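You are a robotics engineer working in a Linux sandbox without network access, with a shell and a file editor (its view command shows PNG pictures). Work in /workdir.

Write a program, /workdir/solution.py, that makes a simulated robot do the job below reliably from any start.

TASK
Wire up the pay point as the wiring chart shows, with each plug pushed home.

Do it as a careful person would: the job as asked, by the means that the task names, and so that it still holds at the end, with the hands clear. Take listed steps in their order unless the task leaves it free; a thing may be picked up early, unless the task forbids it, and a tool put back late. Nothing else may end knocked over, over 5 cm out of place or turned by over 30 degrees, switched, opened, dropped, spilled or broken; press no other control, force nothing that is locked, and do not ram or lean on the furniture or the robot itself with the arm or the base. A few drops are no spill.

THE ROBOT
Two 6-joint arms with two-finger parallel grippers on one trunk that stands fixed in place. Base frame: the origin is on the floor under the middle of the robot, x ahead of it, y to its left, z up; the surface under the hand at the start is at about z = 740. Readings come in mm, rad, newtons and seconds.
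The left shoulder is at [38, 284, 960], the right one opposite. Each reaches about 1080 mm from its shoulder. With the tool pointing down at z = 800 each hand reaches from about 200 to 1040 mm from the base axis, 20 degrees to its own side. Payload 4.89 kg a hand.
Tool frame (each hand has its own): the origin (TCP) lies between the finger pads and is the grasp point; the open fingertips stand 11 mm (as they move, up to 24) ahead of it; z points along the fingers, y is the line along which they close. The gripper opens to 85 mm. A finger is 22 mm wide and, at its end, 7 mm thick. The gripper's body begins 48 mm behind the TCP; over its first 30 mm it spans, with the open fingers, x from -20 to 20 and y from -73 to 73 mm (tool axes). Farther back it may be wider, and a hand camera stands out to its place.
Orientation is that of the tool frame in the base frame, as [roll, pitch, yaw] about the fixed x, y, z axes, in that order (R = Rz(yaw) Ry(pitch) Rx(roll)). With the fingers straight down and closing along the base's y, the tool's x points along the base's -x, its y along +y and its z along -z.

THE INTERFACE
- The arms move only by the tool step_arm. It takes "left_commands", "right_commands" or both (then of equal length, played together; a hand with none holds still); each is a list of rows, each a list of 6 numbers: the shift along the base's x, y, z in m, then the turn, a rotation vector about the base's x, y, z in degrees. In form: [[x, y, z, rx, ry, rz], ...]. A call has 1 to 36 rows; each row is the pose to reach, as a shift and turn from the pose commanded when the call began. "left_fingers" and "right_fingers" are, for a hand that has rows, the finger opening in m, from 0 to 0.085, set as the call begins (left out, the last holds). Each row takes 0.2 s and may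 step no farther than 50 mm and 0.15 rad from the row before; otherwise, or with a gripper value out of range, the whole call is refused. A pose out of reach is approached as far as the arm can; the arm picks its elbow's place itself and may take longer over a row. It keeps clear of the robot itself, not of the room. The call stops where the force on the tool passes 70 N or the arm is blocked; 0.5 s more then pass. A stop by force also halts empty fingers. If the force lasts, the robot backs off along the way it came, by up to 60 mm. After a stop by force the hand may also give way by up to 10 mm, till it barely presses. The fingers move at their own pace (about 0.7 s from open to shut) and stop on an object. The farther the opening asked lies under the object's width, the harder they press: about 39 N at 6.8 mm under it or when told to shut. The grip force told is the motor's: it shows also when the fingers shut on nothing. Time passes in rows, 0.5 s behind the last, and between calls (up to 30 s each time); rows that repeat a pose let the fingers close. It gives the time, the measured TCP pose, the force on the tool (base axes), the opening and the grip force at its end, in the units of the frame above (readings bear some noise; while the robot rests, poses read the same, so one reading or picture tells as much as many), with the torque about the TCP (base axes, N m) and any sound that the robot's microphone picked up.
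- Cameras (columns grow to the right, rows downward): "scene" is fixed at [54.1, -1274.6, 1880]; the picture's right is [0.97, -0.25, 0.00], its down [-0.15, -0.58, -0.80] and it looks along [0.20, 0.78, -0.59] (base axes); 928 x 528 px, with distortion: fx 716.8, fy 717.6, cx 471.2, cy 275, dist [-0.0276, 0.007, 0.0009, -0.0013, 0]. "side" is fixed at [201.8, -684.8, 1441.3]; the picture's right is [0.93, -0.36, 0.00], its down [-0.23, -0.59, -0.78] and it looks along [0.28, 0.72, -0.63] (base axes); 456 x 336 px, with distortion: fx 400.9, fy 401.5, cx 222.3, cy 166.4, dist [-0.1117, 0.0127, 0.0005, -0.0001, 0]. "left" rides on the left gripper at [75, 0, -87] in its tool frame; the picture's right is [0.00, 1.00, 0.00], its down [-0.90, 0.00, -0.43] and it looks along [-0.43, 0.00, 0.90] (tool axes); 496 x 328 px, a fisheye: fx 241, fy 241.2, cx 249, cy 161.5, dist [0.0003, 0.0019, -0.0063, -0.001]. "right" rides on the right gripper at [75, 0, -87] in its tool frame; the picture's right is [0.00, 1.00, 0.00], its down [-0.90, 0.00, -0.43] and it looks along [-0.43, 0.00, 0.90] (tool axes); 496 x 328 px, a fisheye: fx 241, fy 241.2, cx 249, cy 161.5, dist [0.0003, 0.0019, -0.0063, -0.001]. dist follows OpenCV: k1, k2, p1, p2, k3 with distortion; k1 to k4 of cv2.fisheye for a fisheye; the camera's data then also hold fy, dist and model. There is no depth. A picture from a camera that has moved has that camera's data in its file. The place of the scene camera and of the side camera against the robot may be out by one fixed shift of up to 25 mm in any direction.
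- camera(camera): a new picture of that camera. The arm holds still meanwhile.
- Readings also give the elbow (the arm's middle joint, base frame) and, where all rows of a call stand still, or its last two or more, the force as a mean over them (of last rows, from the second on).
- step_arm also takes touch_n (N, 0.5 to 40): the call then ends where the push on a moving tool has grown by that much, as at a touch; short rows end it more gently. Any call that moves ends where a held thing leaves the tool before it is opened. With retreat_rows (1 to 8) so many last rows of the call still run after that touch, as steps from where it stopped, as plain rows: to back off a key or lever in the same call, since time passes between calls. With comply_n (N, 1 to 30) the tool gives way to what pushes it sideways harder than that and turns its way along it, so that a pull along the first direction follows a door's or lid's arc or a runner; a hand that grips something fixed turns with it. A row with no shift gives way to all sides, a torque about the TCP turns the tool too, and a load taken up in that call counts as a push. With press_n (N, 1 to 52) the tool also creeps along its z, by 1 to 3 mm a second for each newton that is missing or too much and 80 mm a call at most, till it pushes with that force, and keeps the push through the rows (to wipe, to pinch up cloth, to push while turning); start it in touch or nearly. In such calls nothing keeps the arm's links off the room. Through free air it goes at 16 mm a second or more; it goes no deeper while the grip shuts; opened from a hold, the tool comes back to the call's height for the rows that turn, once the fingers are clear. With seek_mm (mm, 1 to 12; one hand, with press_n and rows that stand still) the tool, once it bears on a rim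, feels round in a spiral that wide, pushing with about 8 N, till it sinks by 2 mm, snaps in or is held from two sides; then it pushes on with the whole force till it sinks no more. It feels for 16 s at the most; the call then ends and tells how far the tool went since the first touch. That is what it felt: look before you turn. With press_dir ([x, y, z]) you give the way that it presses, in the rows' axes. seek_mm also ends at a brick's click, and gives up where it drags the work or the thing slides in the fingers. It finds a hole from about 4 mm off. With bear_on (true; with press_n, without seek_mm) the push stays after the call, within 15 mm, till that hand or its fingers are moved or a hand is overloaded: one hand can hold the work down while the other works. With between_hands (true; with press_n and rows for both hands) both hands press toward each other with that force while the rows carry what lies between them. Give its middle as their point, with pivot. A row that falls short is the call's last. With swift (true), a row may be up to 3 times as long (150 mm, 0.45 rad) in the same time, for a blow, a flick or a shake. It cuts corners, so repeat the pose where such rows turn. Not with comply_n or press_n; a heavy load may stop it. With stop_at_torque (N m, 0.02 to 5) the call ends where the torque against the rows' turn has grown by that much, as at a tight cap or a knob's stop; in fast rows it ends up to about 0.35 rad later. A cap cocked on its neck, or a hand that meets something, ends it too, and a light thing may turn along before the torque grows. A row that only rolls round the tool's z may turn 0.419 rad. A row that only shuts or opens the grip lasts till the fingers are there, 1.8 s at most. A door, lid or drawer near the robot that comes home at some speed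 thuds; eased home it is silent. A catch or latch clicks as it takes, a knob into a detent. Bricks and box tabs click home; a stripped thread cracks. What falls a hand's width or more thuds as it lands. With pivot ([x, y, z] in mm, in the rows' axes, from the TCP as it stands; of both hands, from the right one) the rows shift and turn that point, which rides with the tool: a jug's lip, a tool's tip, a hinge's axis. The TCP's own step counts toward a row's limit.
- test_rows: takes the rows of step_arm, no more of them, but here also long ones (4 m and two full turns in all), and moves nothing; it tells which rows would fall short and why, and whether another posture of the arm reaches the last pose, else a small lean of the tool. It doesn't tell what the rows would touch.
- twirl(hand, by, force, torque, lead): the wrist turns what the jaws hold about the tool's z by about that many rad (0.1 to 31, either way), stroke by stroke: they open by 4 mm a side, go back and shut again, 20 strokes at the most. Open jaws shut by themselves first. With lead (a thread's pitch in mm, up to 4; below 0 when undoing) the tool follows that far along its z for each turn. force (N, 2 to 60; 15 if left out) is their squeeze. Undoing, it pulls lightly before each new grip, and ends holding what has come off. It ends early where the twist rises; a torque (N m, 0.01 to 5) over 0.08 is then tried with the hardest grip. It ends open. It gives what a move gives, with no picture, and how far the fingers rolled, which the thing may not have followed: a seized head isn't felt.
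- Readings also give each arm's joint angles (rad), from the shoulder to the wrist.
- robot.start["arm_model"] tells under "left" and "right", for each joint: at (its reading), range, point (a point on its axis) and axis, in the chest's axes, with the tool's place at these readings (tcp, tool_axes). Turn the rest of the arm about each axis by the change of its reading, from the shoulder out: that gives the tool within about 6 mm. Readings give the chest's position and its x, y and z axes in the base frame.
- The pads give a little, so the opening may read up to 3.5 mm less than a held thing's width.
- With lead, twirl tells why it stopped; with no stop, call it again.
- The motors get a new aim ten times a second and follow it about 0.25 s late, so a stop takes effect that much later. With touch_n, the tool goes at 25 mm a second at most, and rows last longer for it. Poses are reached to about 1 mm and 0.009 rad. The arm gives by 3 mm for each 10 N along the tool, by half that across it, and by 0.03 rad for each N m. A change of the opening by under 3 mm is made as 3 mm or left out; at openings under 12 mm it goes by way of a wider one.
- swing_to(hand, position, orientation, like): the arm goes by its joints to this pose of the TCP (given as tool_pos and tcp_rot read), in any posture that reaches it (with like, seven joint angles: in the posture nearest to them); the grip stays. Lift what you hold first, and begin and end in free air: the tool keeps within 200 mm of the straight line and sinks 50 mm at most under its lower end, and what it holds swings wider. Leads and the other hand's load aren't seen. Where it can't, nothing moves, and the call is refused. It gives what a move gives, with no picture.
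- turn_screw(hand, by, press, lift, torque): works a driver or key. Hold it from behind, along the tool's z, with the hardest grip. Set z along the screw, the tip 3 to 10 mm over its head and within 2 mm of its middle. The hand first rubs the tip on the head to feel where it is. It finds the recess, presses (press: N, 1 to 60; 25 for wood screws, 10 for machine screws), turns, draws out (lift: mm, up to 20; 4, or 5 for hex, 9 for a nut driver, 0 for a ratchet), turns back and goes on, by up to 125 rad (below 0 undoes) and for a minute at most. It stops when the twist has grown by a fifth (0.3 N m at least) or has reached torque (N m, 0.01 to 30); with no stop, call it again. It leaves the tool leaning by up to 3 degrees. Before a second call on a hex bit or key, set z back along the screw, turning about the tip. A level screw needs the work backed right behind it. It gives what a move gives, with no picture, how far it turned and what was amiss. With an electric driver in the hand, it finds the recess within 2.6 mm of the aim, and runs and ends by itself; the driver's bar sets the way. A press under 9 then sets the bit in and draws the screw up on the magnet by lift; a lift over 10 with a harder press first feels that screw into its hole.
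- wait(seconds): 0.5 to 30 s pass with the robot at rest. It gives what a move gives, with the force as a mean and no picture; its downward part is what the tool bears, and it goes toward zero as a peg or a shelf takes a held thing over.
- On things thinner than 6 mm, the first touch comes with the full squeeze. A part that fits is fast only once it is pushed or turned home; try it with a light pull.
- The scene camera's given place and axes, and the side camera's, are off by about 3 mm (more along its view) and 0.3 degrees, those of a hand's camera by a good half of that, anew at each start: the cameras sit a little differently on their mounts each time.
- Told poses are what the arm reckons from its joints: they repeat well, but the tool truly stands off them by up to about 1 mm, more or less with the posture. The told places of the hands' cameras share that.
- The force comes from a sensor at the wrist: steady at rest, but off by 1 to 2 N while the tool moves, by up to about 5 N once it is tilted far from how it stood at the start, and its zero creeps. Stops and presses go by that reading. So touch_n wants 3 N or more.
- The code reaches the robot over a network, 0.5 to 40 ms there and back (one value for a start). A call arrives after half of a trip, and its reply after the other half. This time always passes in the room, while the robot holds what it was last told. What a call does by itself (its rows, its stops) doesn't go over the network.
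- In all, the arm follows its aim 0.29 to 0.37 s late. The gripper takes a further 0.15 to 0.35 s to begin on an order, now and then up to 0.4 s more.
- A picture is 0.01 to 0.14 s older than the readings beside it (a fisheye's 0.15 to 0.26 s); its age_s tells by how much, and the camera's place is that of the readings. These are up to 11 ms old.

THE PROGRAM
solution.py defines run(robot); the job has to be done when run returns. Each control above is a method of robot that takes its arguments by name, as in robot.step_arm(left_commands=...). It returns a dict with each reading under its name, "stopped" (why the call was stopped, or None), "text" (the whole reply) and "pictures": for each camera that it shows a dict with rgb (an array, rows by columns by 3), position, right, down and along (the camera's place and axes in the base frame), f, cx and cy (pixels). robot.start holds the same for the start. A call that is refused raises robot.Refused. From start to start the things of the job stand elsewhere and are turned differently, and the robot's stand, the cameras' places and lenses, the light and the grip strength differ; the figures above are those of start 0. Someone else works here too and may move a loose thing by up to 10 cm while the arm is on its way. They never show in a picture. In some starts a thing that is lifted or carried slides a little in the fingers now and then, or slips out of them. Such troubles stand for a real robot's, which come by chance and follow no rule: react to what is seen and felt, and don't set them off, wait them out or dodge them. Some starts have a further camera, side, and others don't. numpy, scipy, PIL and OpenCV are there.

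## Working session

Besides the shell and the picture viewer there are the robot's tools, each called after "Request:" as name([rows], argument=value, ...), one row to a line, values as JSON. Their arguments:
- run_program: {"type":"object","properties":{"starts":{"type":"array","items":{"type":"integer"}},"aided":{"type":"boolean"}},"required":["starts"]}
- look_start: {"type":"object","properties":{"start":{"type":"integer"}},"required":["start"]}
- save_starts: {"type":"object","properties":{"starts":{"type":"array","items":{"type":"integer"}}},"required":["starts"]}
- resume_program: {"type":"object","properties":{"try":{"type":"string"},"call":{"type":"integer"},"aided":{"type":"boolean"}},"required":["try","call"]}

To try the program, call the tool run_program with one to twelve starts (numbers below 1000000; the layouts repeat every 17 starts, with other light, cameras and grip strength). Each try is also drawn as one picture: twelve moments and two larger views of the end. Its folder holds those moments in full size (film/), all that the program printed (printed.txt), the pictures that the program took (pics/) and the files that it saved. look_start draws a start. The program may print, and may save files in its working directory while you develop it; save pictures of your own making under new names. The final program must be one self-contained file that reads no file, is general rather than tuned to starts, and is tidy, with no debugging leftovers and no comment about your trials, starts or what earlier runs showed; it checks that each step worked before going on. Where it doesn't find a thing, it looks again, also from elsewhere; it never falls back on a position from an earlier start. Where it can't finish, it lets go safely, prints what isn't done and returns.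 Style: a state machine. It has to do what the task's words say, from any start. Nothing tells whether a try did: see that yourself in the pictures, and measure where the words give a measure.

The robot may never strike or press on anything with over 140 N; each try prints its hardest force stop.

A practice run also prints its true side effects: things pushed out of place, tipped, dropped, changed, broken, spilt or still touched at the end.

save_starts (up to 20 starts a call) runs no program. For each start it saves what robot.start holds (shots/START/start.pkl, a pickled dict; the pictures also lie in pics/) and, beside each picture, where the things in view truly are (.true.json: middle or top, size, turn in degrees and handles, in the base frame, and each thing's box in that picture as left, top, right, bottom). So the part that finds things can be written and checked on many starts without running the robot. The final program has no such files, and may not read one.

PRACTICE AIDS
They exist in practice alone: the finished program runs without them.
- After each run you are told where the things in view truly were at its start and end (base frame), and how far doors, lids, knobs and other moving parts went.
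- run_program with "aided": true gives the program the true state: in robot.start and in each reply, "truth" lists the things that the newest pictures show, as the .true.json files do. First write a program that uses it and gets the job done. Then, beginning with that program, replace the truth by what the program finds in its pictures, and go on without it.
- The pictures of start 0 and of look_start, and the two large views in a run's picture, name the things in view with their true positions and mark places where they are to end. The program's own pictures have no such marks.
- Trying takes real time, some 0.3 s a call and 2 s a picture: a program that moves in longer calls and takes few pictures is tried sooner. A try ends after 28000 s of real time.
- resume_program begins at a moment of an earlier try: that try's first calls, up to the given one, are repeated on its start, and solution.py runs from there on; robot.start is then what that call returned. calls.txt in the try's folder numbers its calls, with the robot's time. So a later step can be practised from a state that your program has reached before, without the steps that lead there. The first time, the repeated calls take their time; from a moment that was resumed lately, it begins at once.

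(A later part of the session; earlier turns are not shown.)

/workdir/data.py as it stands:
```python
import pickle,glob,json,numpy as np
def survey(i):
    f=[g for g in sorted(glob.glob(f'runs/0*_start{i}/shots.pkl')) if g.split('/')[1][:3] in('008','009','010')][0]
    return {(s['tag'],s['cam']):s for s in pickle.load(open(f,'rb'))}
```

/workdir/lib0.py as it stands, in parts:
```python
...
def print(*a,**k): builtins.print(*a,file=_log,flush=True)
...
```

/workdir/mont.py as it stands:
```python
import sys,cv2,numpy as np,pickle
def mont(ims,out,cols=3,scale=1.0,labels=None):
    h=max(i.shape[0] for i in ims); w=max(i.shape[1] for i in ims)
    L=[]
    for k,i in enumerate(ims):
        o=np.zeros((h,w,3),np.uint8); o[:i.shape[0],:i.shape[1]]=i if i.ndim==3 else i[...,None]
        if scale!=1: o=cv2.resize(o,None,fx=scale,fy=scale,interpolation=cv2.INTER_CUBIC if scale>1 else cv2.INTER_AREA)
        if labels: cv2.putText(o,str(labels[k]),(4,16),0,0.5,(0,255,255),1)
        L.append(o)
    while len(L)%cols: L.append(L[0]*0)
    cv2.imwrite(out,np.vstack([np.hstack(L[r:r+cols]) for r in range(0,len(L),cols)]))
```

View /workdir/v/a.png

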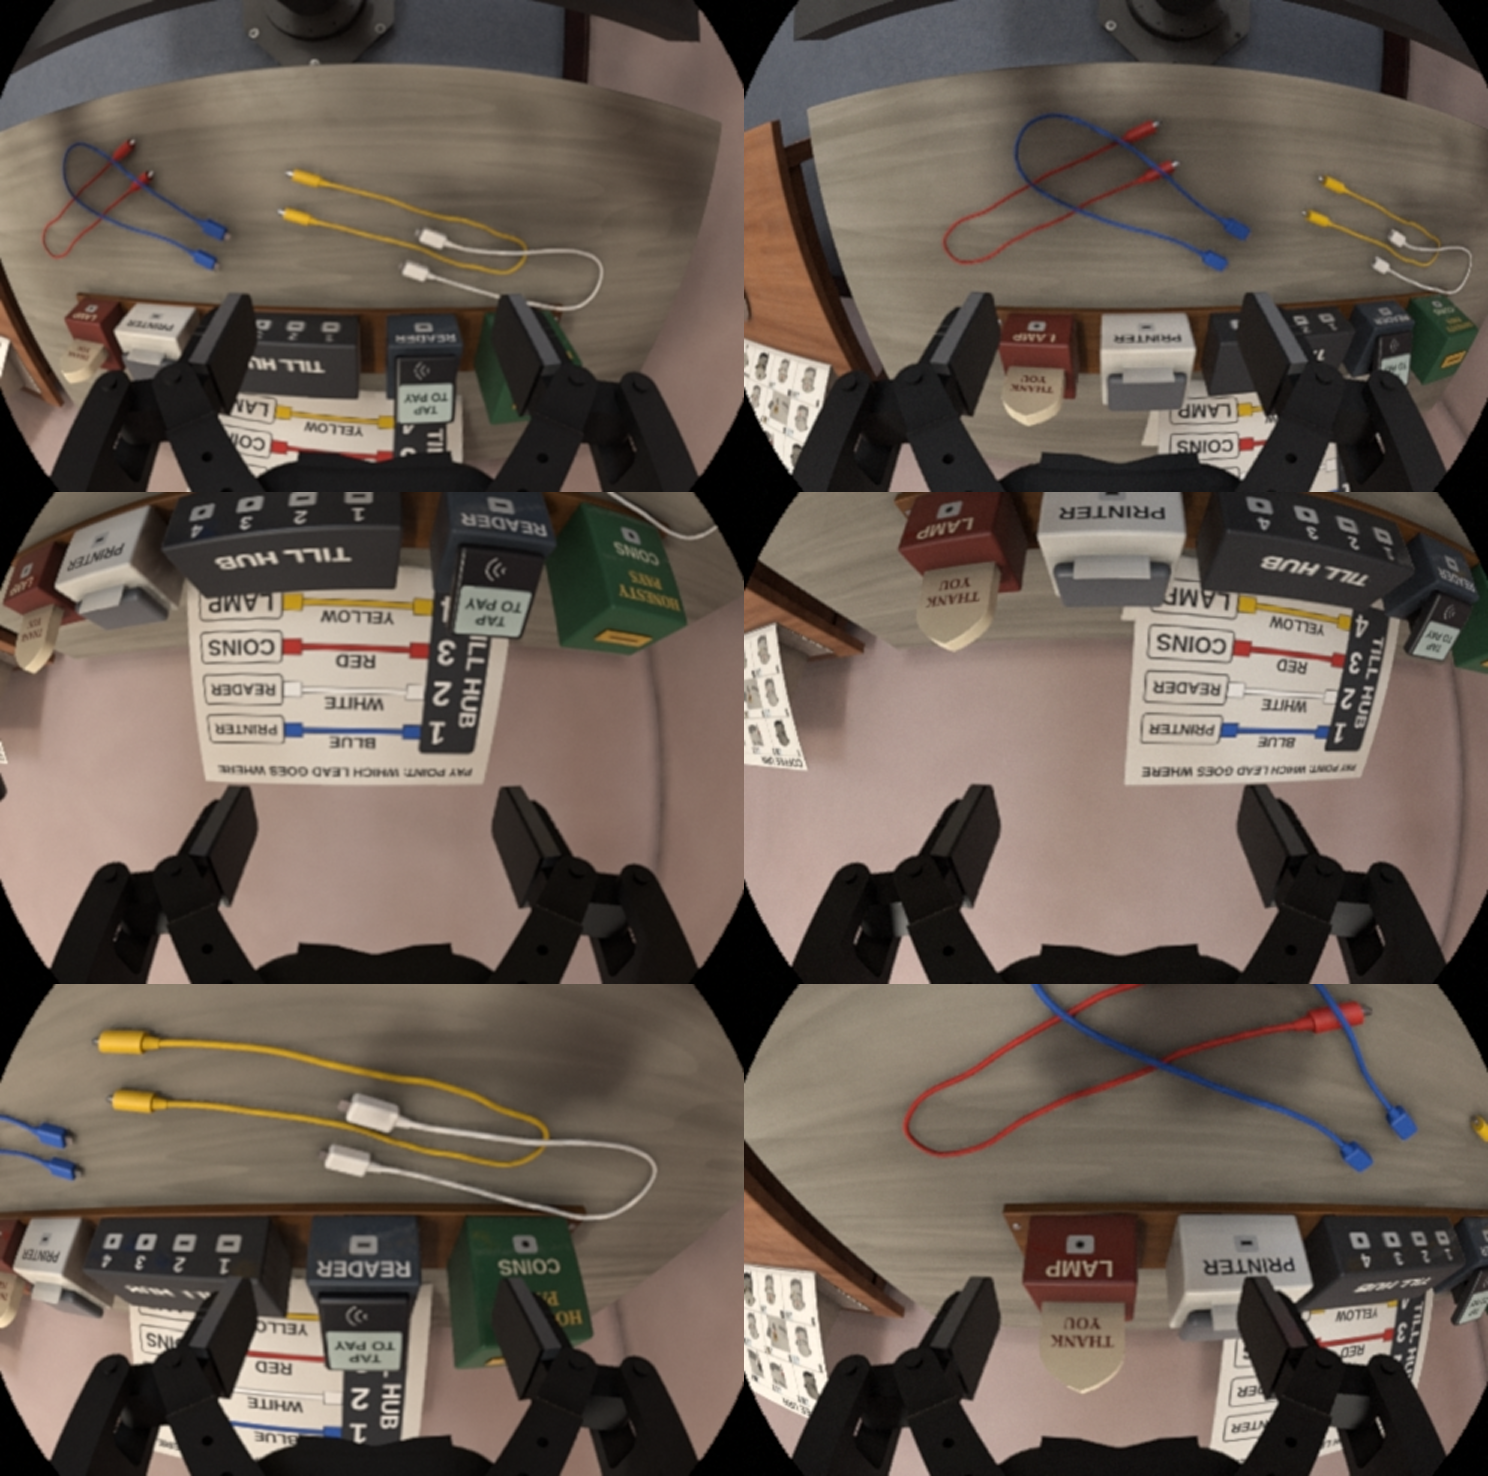

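View /workdir/v/b.png

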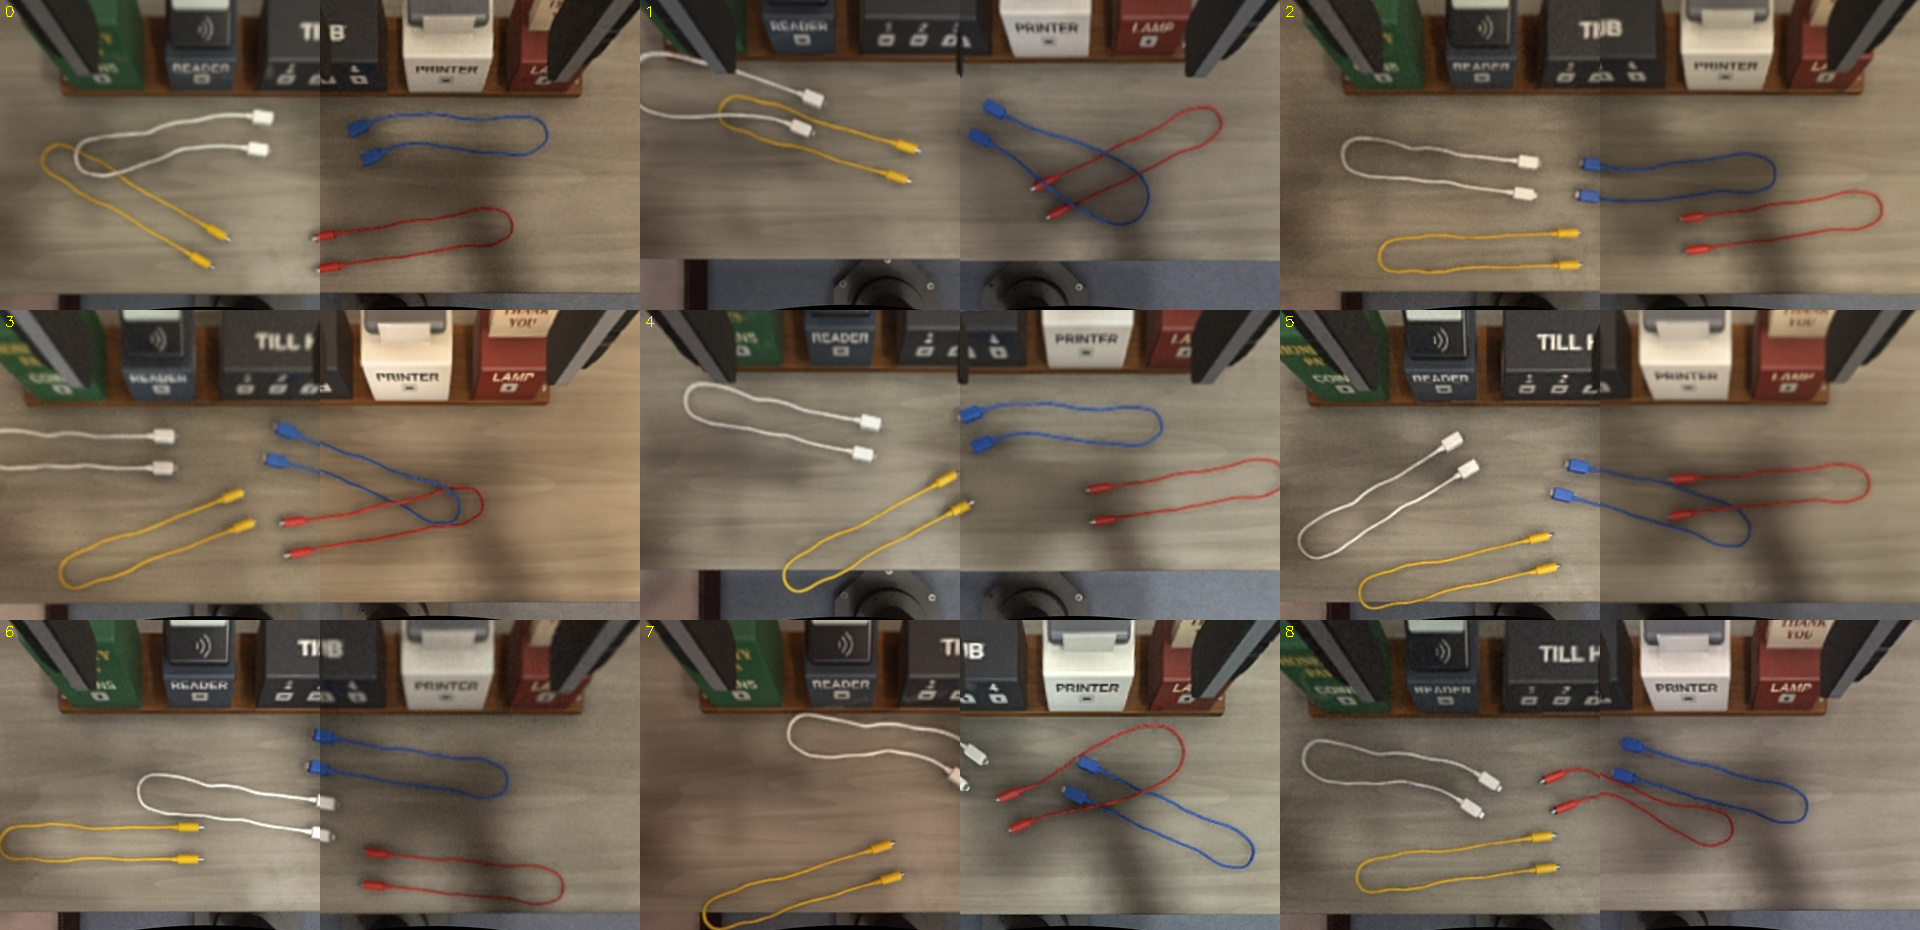

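View /workdir/v/c.png

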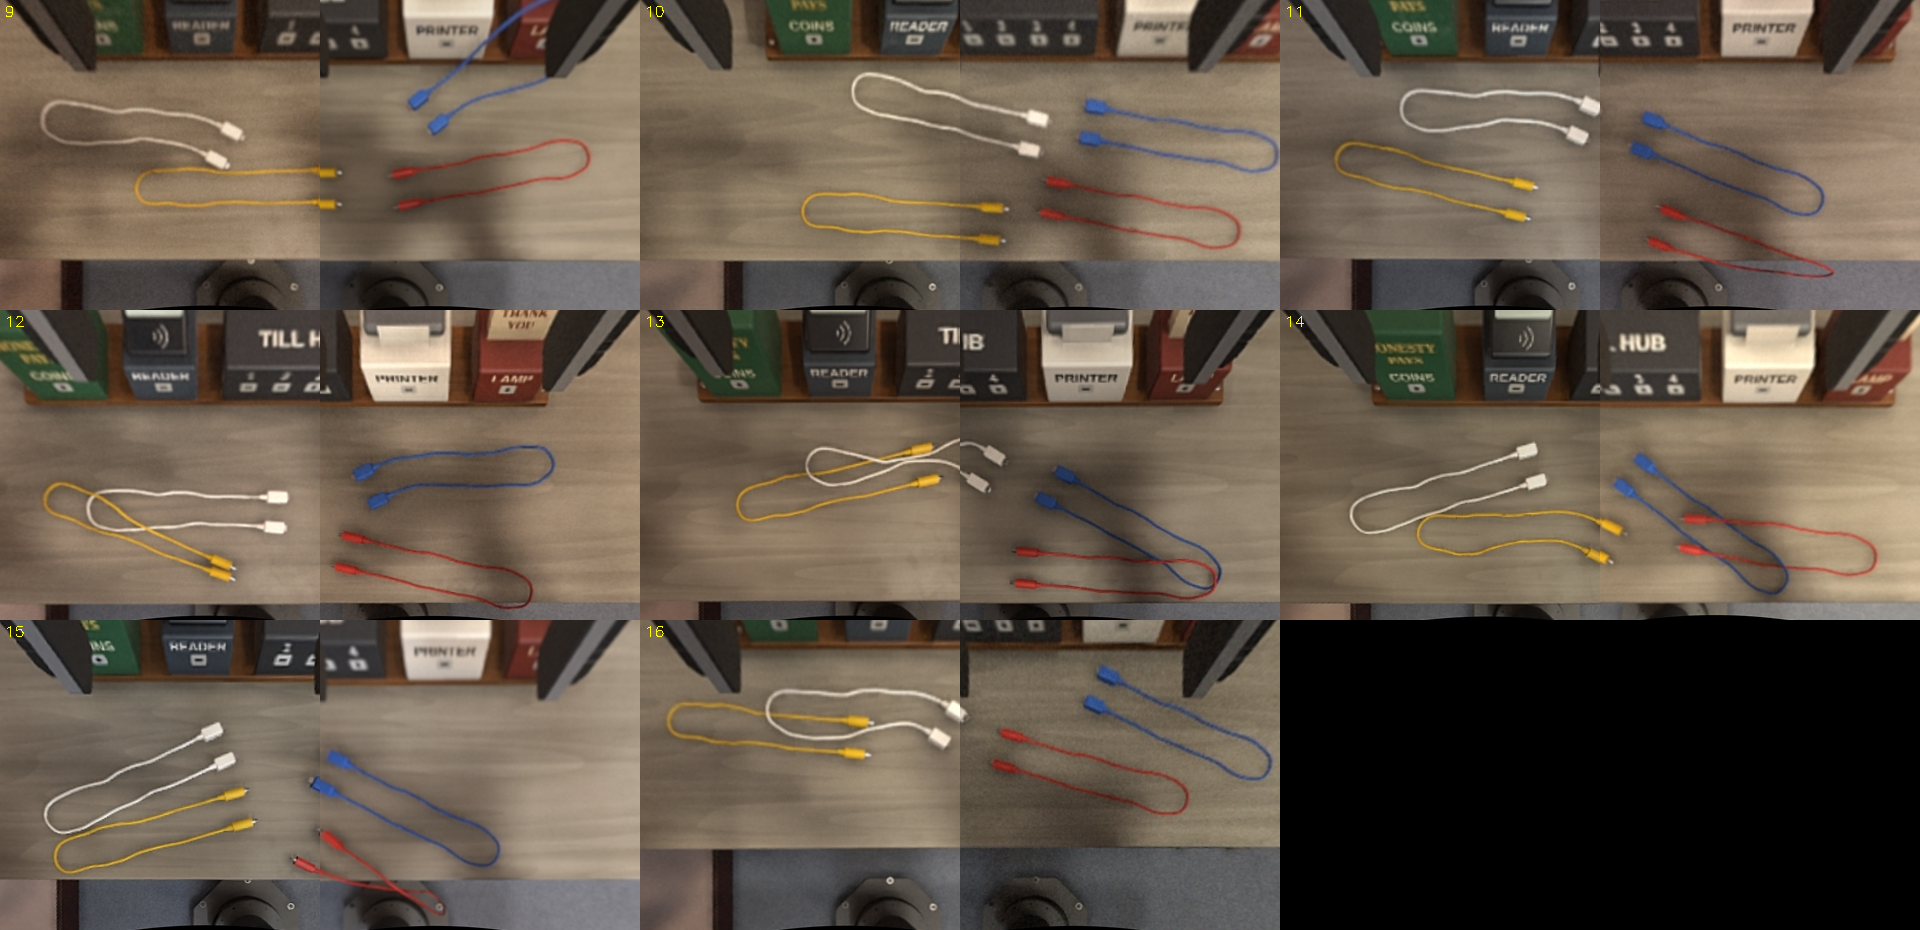

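```bash
cd /workdir && cat > t1.py <<'E'
from geo import *; from data import *; from mont import mont
ims=[]
for i in range(17):
    S=survey(i); T={}
    for s in S.values():
        for t in s['truth']: T[t['name'],tuple(t['centre'])]=t
    T=list(T.values())
    if i==0: print([t for t in T if 'plug' not in t['name'] and 'lead' not in t['name']])
    ch=[t for t in T if 'chart' in t['name']][0]; hub=[t for t in T if 'hub' in t['name']]
    print(i,ch['centre'],ch.get('yaw'),ch.get('tilt'),hub[0]['centre'] if hub else None, sorted([(int(t['centre'][0]),t['name'][0]) for t in T if 'plug' in t['name']])[-3:])
    ims.append(S['chart','left']['rgb'][::-1,::-1,::-1][130:]); 
mont(ims,'v/a.png',4,1,list(range(17)))
E
python t1.py; python - <<'E'
import pickle
S=pickle.load(open('/workdir/runs/004_start0/shots.pkl','rb'))
for s in S:
    r=s['read']; print(s['tag'],s['cam'],r['left_tcp_rot'],r['left_joint angles'],r['right_tcp_rot'],r['right_joint angles']) if s['tag'] in('w36','over','front') else 0
E
```

```text
[{'name': 'wiring chart', 'centre': [775.0, -30.0, 873.0], 'size': [420.0, 193.0, 265.0], 'yaw': -82.0, 'tilt': 0, 'foot_top_z': [740.0, 1005.0]}]
0 [775.0, -30.0, 873.0] -82.0 0 None [(419, 'w'), (451, 'b'), (466, 'w')]
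1 [803.0, 93.0, 873.0] -96.0 0 None [(446, 'w'), (477, 'b'), (491, 'w')]
2 [769.0, 6.0, 873.0] -95.0 0 None [(349, 'w'), (392, 'b'), (396, 'w')]
3 [752.0, -5.0, 873.0] -87.0 0 None [(415, 'b'), (453, 'w'), (460, 'b')]
4 [790.0, -93.0, 873.0] -89.0 0 None [(441, 'b'), (471, 'w'), (486, 'b')]
5 [768.0, 6.0, 873.0] -89.0 0 None [(402, 'w'), (406, 'b'), (443, 'w')]
6 [768.0, -133.0, 873.0] -85.0 0 None [(367, 'w'), (417, 'b'), (464, 'b')]
7 [790.0, -31.0, 873.0] -91.0 0 None [(403, 'w'), (424, 'b'), (441, 'w')]
8 [771.0, 57.0, 873.0] -84.0 0 None [(406, 'b'), (408, 'r'), (452, 'b')]
9 [798.0, 31.0, 873.0] -87.0 0 None [(442, 'w'), (458, 'b'), (495, 'b')]
10 [847.0, -179.0, 873.0] -88.0 0 None [(432, 'b'), (462, 'w'), (479, 'b')]
11 [784.0, -65.0, 873.0] -89.0 0 None [(438, 'w'), (460, 'b'), (482, 'w')]
12 [750.0, 73.0, 873.0] -87.0 0 None [(357, 'b'), (360, 'w'), (400, 'b')]
13 [766.0, 105.0, 873.0] -89.0 0 None [(394, 'b'), (425, 'w'), (427, 'y')]
14 [763.0, 10.0, 873.0] -88.0 0 None [(384, 'w'), (412, 'b'), (430, 'w')]
15 [826.0, -95.0, 873.0] -95.0 0 None [(427, 'w'), (434, 'b'), (471, 'w')]
w36 right [-3.14, -0.003, 1.573] [0.466, -0.04, 0.0, 1.983, 1.939, 1.573, -1.103] [3.14, 1.045, -1.569] [0.019, -0.25, 0.0, 2.295, 2.07, 0.525, -1.541]
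over left [-3.136, 0.265, 1.433] [0.295, 0.283, 0.0, 2.297, 2.616, 1.307, -1.41] [-3.142, 0.003, -3.141] [-0.583, -0.583, 0.0, 2.086, 1.508, 1.569, -0.583]
front left [-3.14, 0.262, -3.14] [0.628, 0.442, 0.0, 2.115, 2.772, 1.723, 0.613] [-3.142, 0.003, -3.141] [-0.583, -0.583, 0.0, 2.086, 1.508, 1.569, -0.583]Traceback (most recent call last):
  File "/workdir/t1.py", line 9, in <module>
    ch=[t for t in T if 'chart' in t['name']][0]; hub=[t for t in T if 'hub' in t['name']]
       ~~~~~~~~~~~~~~~~~~~~~~~~~~~~~~~~~~~~~~^^^
IndexError: list index out of range
```

View /workdir/v/a.png

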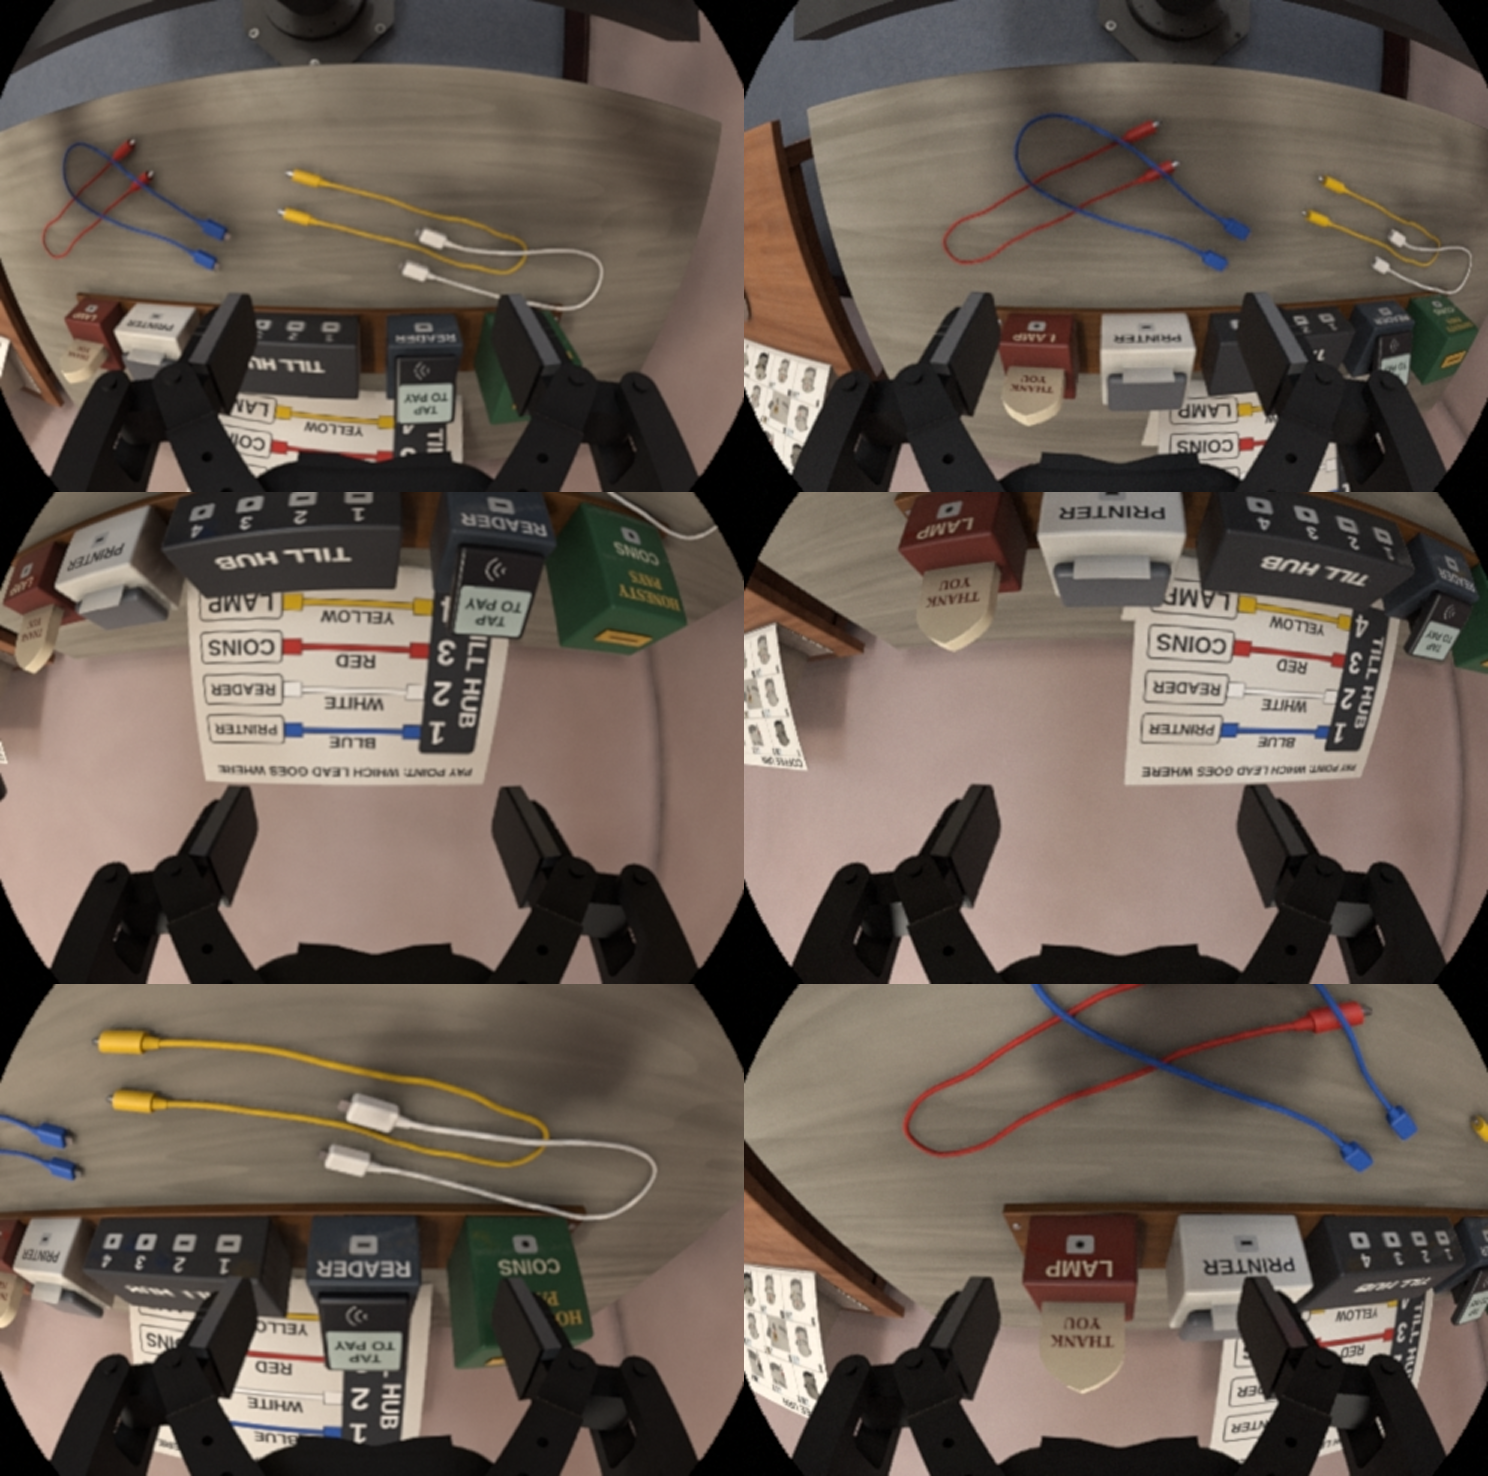

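```bash
cd /workdir && mkdir -p src && cat > src/p0.py <<'E'
"""Wire up the pay point as its wiring chart shows.

Lengths are in mm, angles in degrees, forces in newtons, places in the base frame.
"""
import itertools
from dataclasses import dataclass, field, replace

import cv2
import numpy as np
from scipy import ndimage
from scipy.optimize import least_squares
from scipy.spatial.transform import Rotation

TABLE = 740.0
X, Y, Z = np.eye(3)

# The gripper and its camera, in the tool frame.
FINGERTIP = 24.3
FULLY_OPEN = 85.0
LENS = np.array([75.0, 0.0, -87.0])
LENS_AXES = np.array([[0, 1, 0], [-0.9029, 0, -0.4299], [-0.4299, 0, 0.9029]])


class Trouble(Exception):
    """A step did not work."""


def turn(axis, degrees):
    return Rotation.from_euler(axis, degrees, degrees=True).as_matrix()


def bearing(degrees):
    return np.array([np.cos(np.radians(degrees)), np.sin(np.radians(degrees)), 0.0])


def wrap(degrees):
    return (degrees + 180.0) % 360.0 - 180.0


def unit(vector):
    return vector / np.linalg.norm(vector, axis=-1, keepdims=True)


def frame(heading, pitch=0.0, roll=0.0):
    """Axes ahead, left and up of a thing that is turned, rolled and then raised at its nose."""
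    return turn("z", heading) @ turn("x", roll) @ turn("y", -pitch)

E
cat > src/p1.py <<'E'

# ---------------------------------------------------------------- pictures

class View:
    """A hand camera's fisheye picture and the place from which it was taken."""

    def __init__(self, picture, origin, axes):
        self.rgb = picture["rgb"]
        self.origin, self.axes = np.asarray(origin, float), np.asarray(axes, float)
        self.focal = np.array([picture["f"], picture.get("fy", picture["f"])])
        self.centre = np.array([picture["cx"], picture["cy"]])
        self.series = np.r_[np.asarray(picture.get("dist", [0] * 4), float)[3::-1], 1.0]

    def project(self, points):
        local = (np.asarray(points, float) - self.origin) @ self.axes.T
        radius = np.hypot(local[..., 0], local[..., 1]) + 1e-9
        angle = np.arctan2(radius, local[..., 2])
        bent = angle * np.polyval(self.series, np.minimum(angle, 1.4) ** 2)
        return local[..., :2] * (bent / radius)[..., None] * self.focal + self.centre

    def ray(self, pixels):
        flat = (np.asarray(pixels, float) - self.centre) / self.focal
        angle = bent = np.linalg.norm(flat, axis=-1, keepdims=True) + 1e-9
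        for _ in range(6):
            angle = bent / np.polyval(self.series, angle ** 2)
        return np.concatenate([flat / bent * np.sin(angle), np.cos(angle)], -1) @ self.axes

    def sample(self, points, image=None):
        """The picture at a grid of places; black where it doesn't show them."""
        pixels = self.project(points).astype(np.float32)
        image = self.rgb if image is None else image
        return cv2.remap(image, pixels[..., 0], pixels[..., 1], cv2.INTER_LINEAR)


def grid(corner, across, down, columns, rows):
    return (np.asarray(corner, float) + np.arange(columns)[None, :, None] * np.asarray(across)
            + np.arange(rows)[:, None, None] * np.asarray(down))


def triangulate(origins, points):
    """The place nearest to the sight lines from the origins through the points."""
    across = [np.eye(3) - np.outer(d, d) for d in unit(np.asarray(points) - origins)]
    return np.linalg.solve(sum(across), sum(a @ o for a, o in zip(across, origins)))


def chroma(rgb):
    """Per pixel: log red/green, log blue/green and log green."""
    logs = np.log(cv2.GaussianBlur(rgb.astype(np.float32), (0, 0), 0.6) + 6)
    return np.stack([logs[..., 0] - logs[..., 1], logs[..., 2] - logs[..., 1], logs[..., 1]], -1)


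def locate_lens(picture):
    """Where the camera sits in the tool frame, from the outline of the wide open fingers."""
    points, outward = [], []
    for side in (1, -1):
        for edge, normal in (([[11, side * y, 7.1] for y in np.linspace(44, 48, 4)], Z),
                             ([[x, side * 42.5, 9.8] for x in np.linspace(-6, 6, 7)], -side * Y),
                             ([[-11, side * 42.5, z] for z in np.linspace(-21, 3, 7)], -side * Y)):
            points += edge
            outward += [normal] * len(edge)
    points, outward = np.array(points, float), np.array(outward)
    grey = ndimage.gaussian_filter(picture["rgb"].mean(2), 0.7)
    lens = LENS
    for reach in (9, 4, 4):
        view = View(picture, lens, LENS_AXES)
        pixels = view.project(points)
        normals = unit(view.project(points + outward) - pixels)
        steps = np.arange(-reach, reach + 0.1, 0.25)
        lines = pixels[:, None] + steps[None, :, None] * normals[:, None]
        slope = np.gradient(ndimage.map_coordinates(grey, [lines[..., 1], lines[..., 0]]), axis=1)
        weight = np.clip(slope - 0.6 * slope.max(1, keepdims=True), 1e-9, None)
        edges = pixels + ((weight * steps).sum(1) / weight.sum(1))[:, None] * normals
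        fit = least_squares(
            lambda at: ((View(picture, at, LENS_AXES).project(points) - edges) * normals).sum(1),
            lens, loss="soft_l1", f_scale=0.5)
        lens = fit.x
    trusted = np.median(np.abs(fit.fun)) < 0.8 and np.linalg.norm(lens - LENS) < 8
    return lens if trusted else LENS

E
cat > dv.py <<'E'
import glob
for f in sorted(glob.glob('/workdir/src/p[0-9].py')): exec(compile(open(f).read(),f,'exec'))
from data import survey
from mont import mont
np.set_printoptions(suppress=True,linewidth=200,precision=2)
def mk(s,lens):
    r=s['read']; c=s['cam']; R=Rotation.from_euler('xyz',r[c+'_tcp_rot']).as_matrix()
    return View(s,np.array(r[c+'_tool_pos'])+R@lens,LENS_AXES@R.T)
def views(i):
    S=survey(i); L={c:locate_lens(S['chart',c]) for c in('left','right')}
    return {k:mk(s,L[k[1]]) for k,s in S.items()}
FACE=[500,550,500,500,550,500,500,500,500,550,600,550,500,500,500,550,600]
E
cat > t1.py <<'E'
from dv import *
ims=[]
for i in (0,1,6,9,10,13,15,16):
    V=views(i); up=np.array([np.sin(.47),0,np.cos(.47)])
    for c in('left','right'):
        v=V['chart',c]
        ims.append(v.sample(grid(np.array([FACE[i]+270,400,873])+up*190,-Y*1.25,-up*1.25,640,280))[...,::-1])
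mont(ims,'v/a.png',3,1)
E
python t1.py
```

```text
(no output)
```

View /workdir/v/a.png

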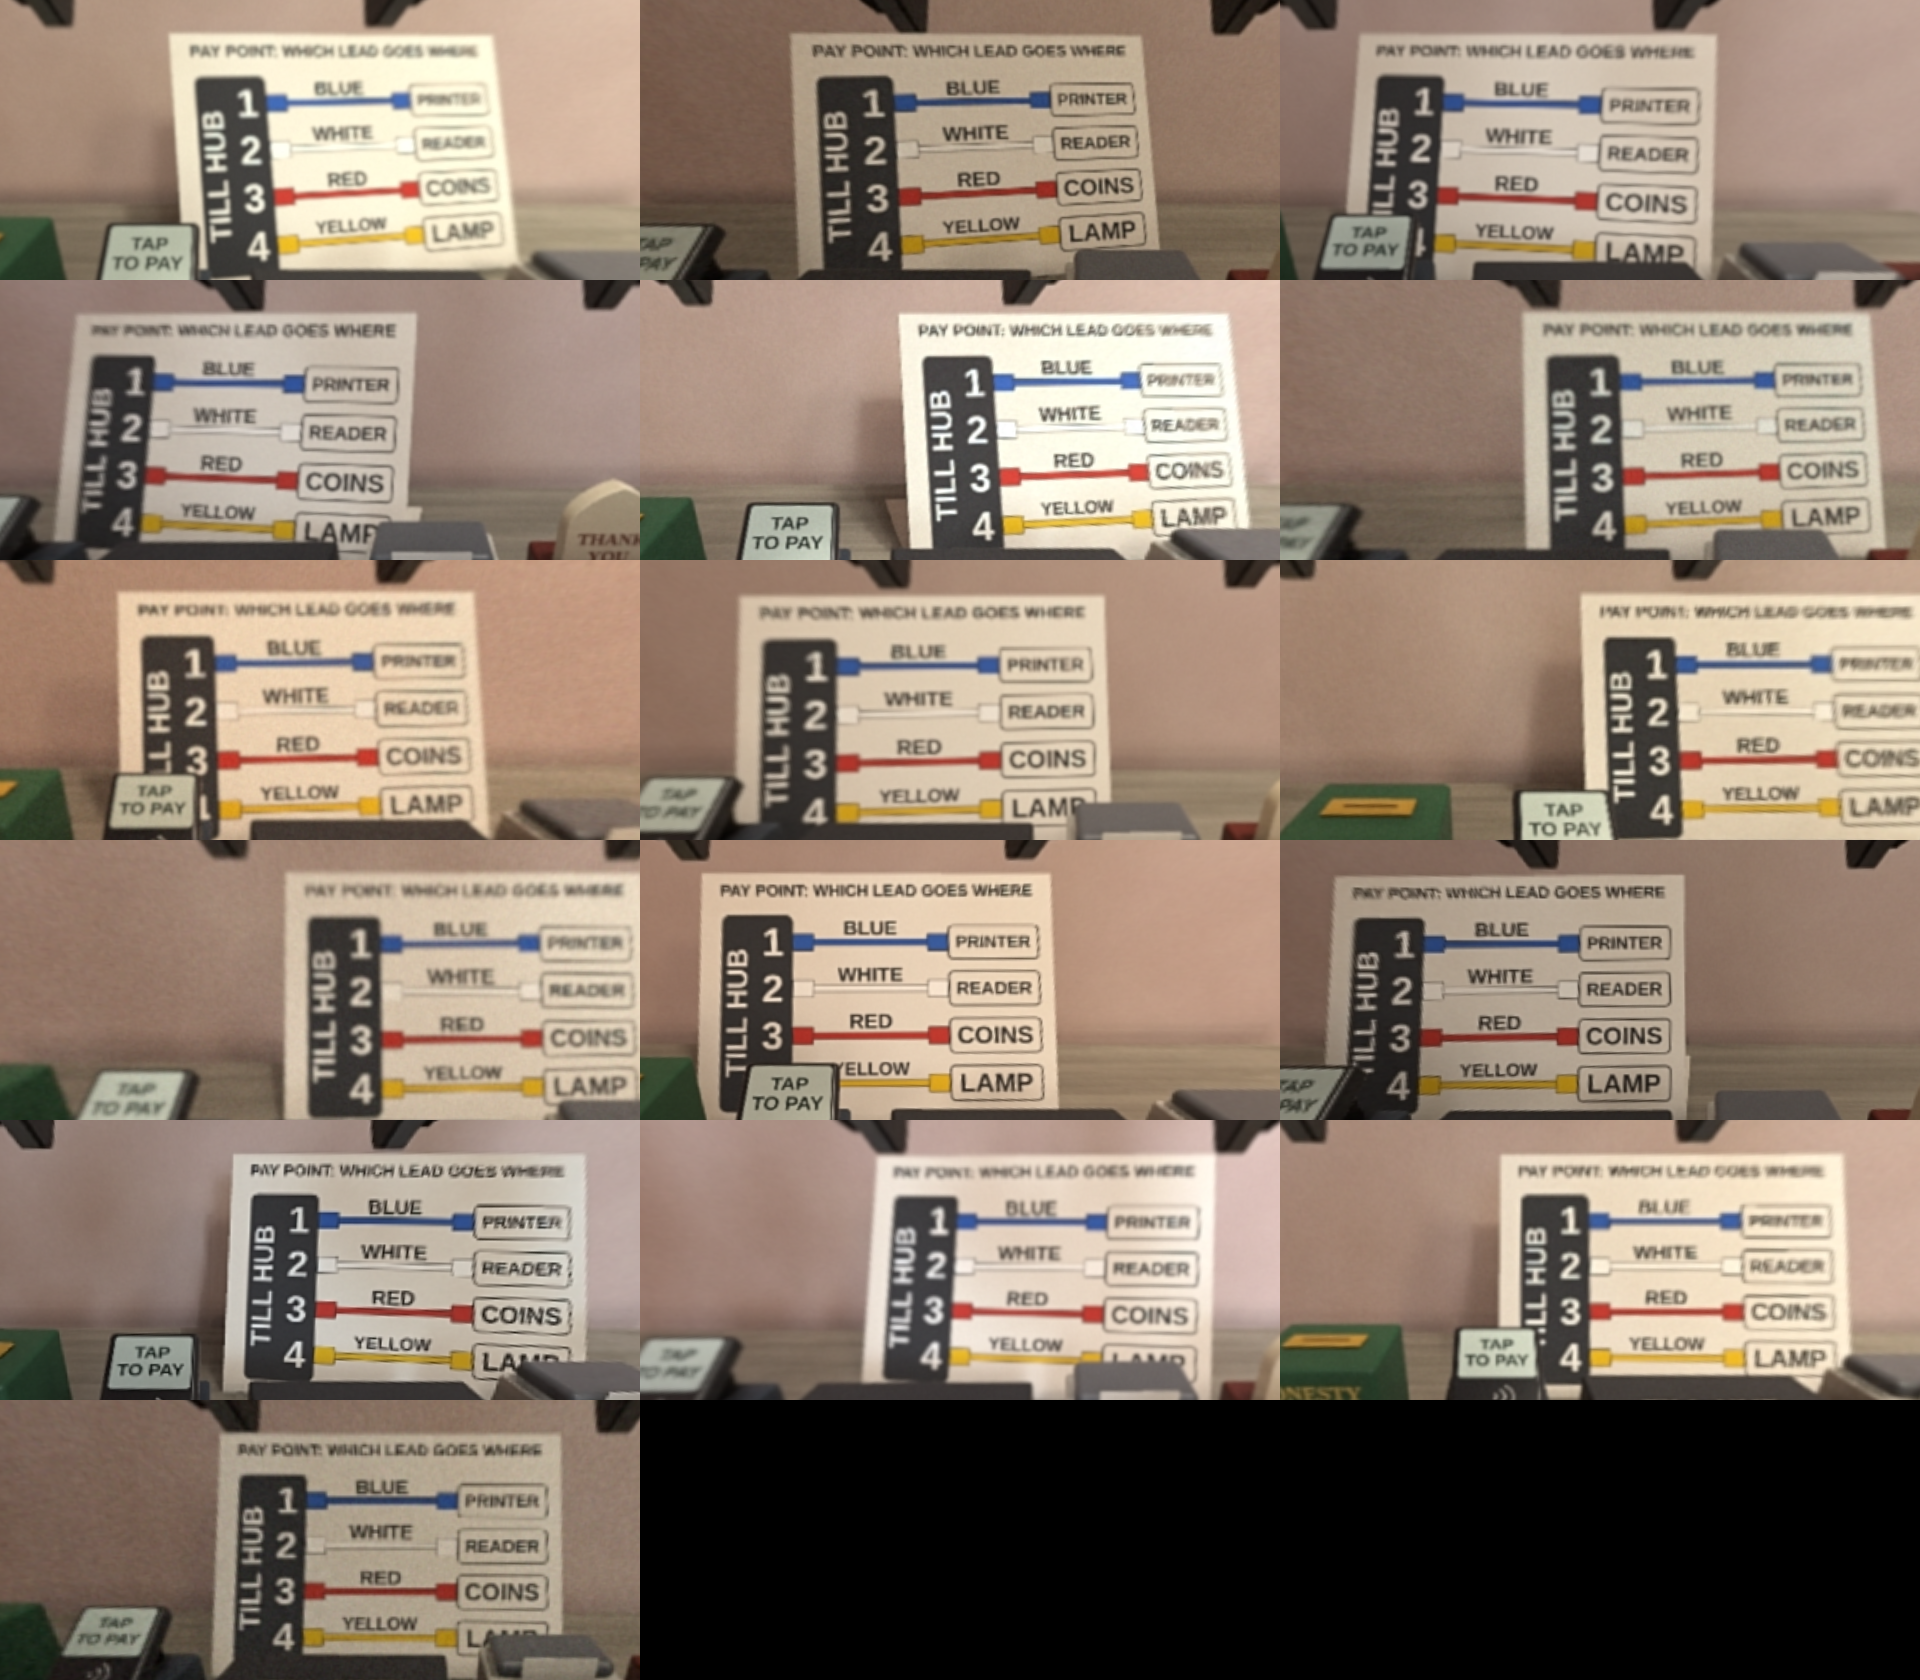

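```bash
cd /workdir && cat > t1.py <<'E'
from dv import *
ims=[]
for i in (0,9,10,15):
    V=views(i)
    for k in (('front3','left'),('front2','left'),('front3','right'),('front2','right')):
        v=V[k]
        ims.append(v.sample(grid([FACE[i],v.origin[1]+235,835],-Y*.5,-Z*.5,940,160))[...,::-1])
mont(ims,'v/a.png',2,1)
E
python t1.py
```

```text
(no output)
```

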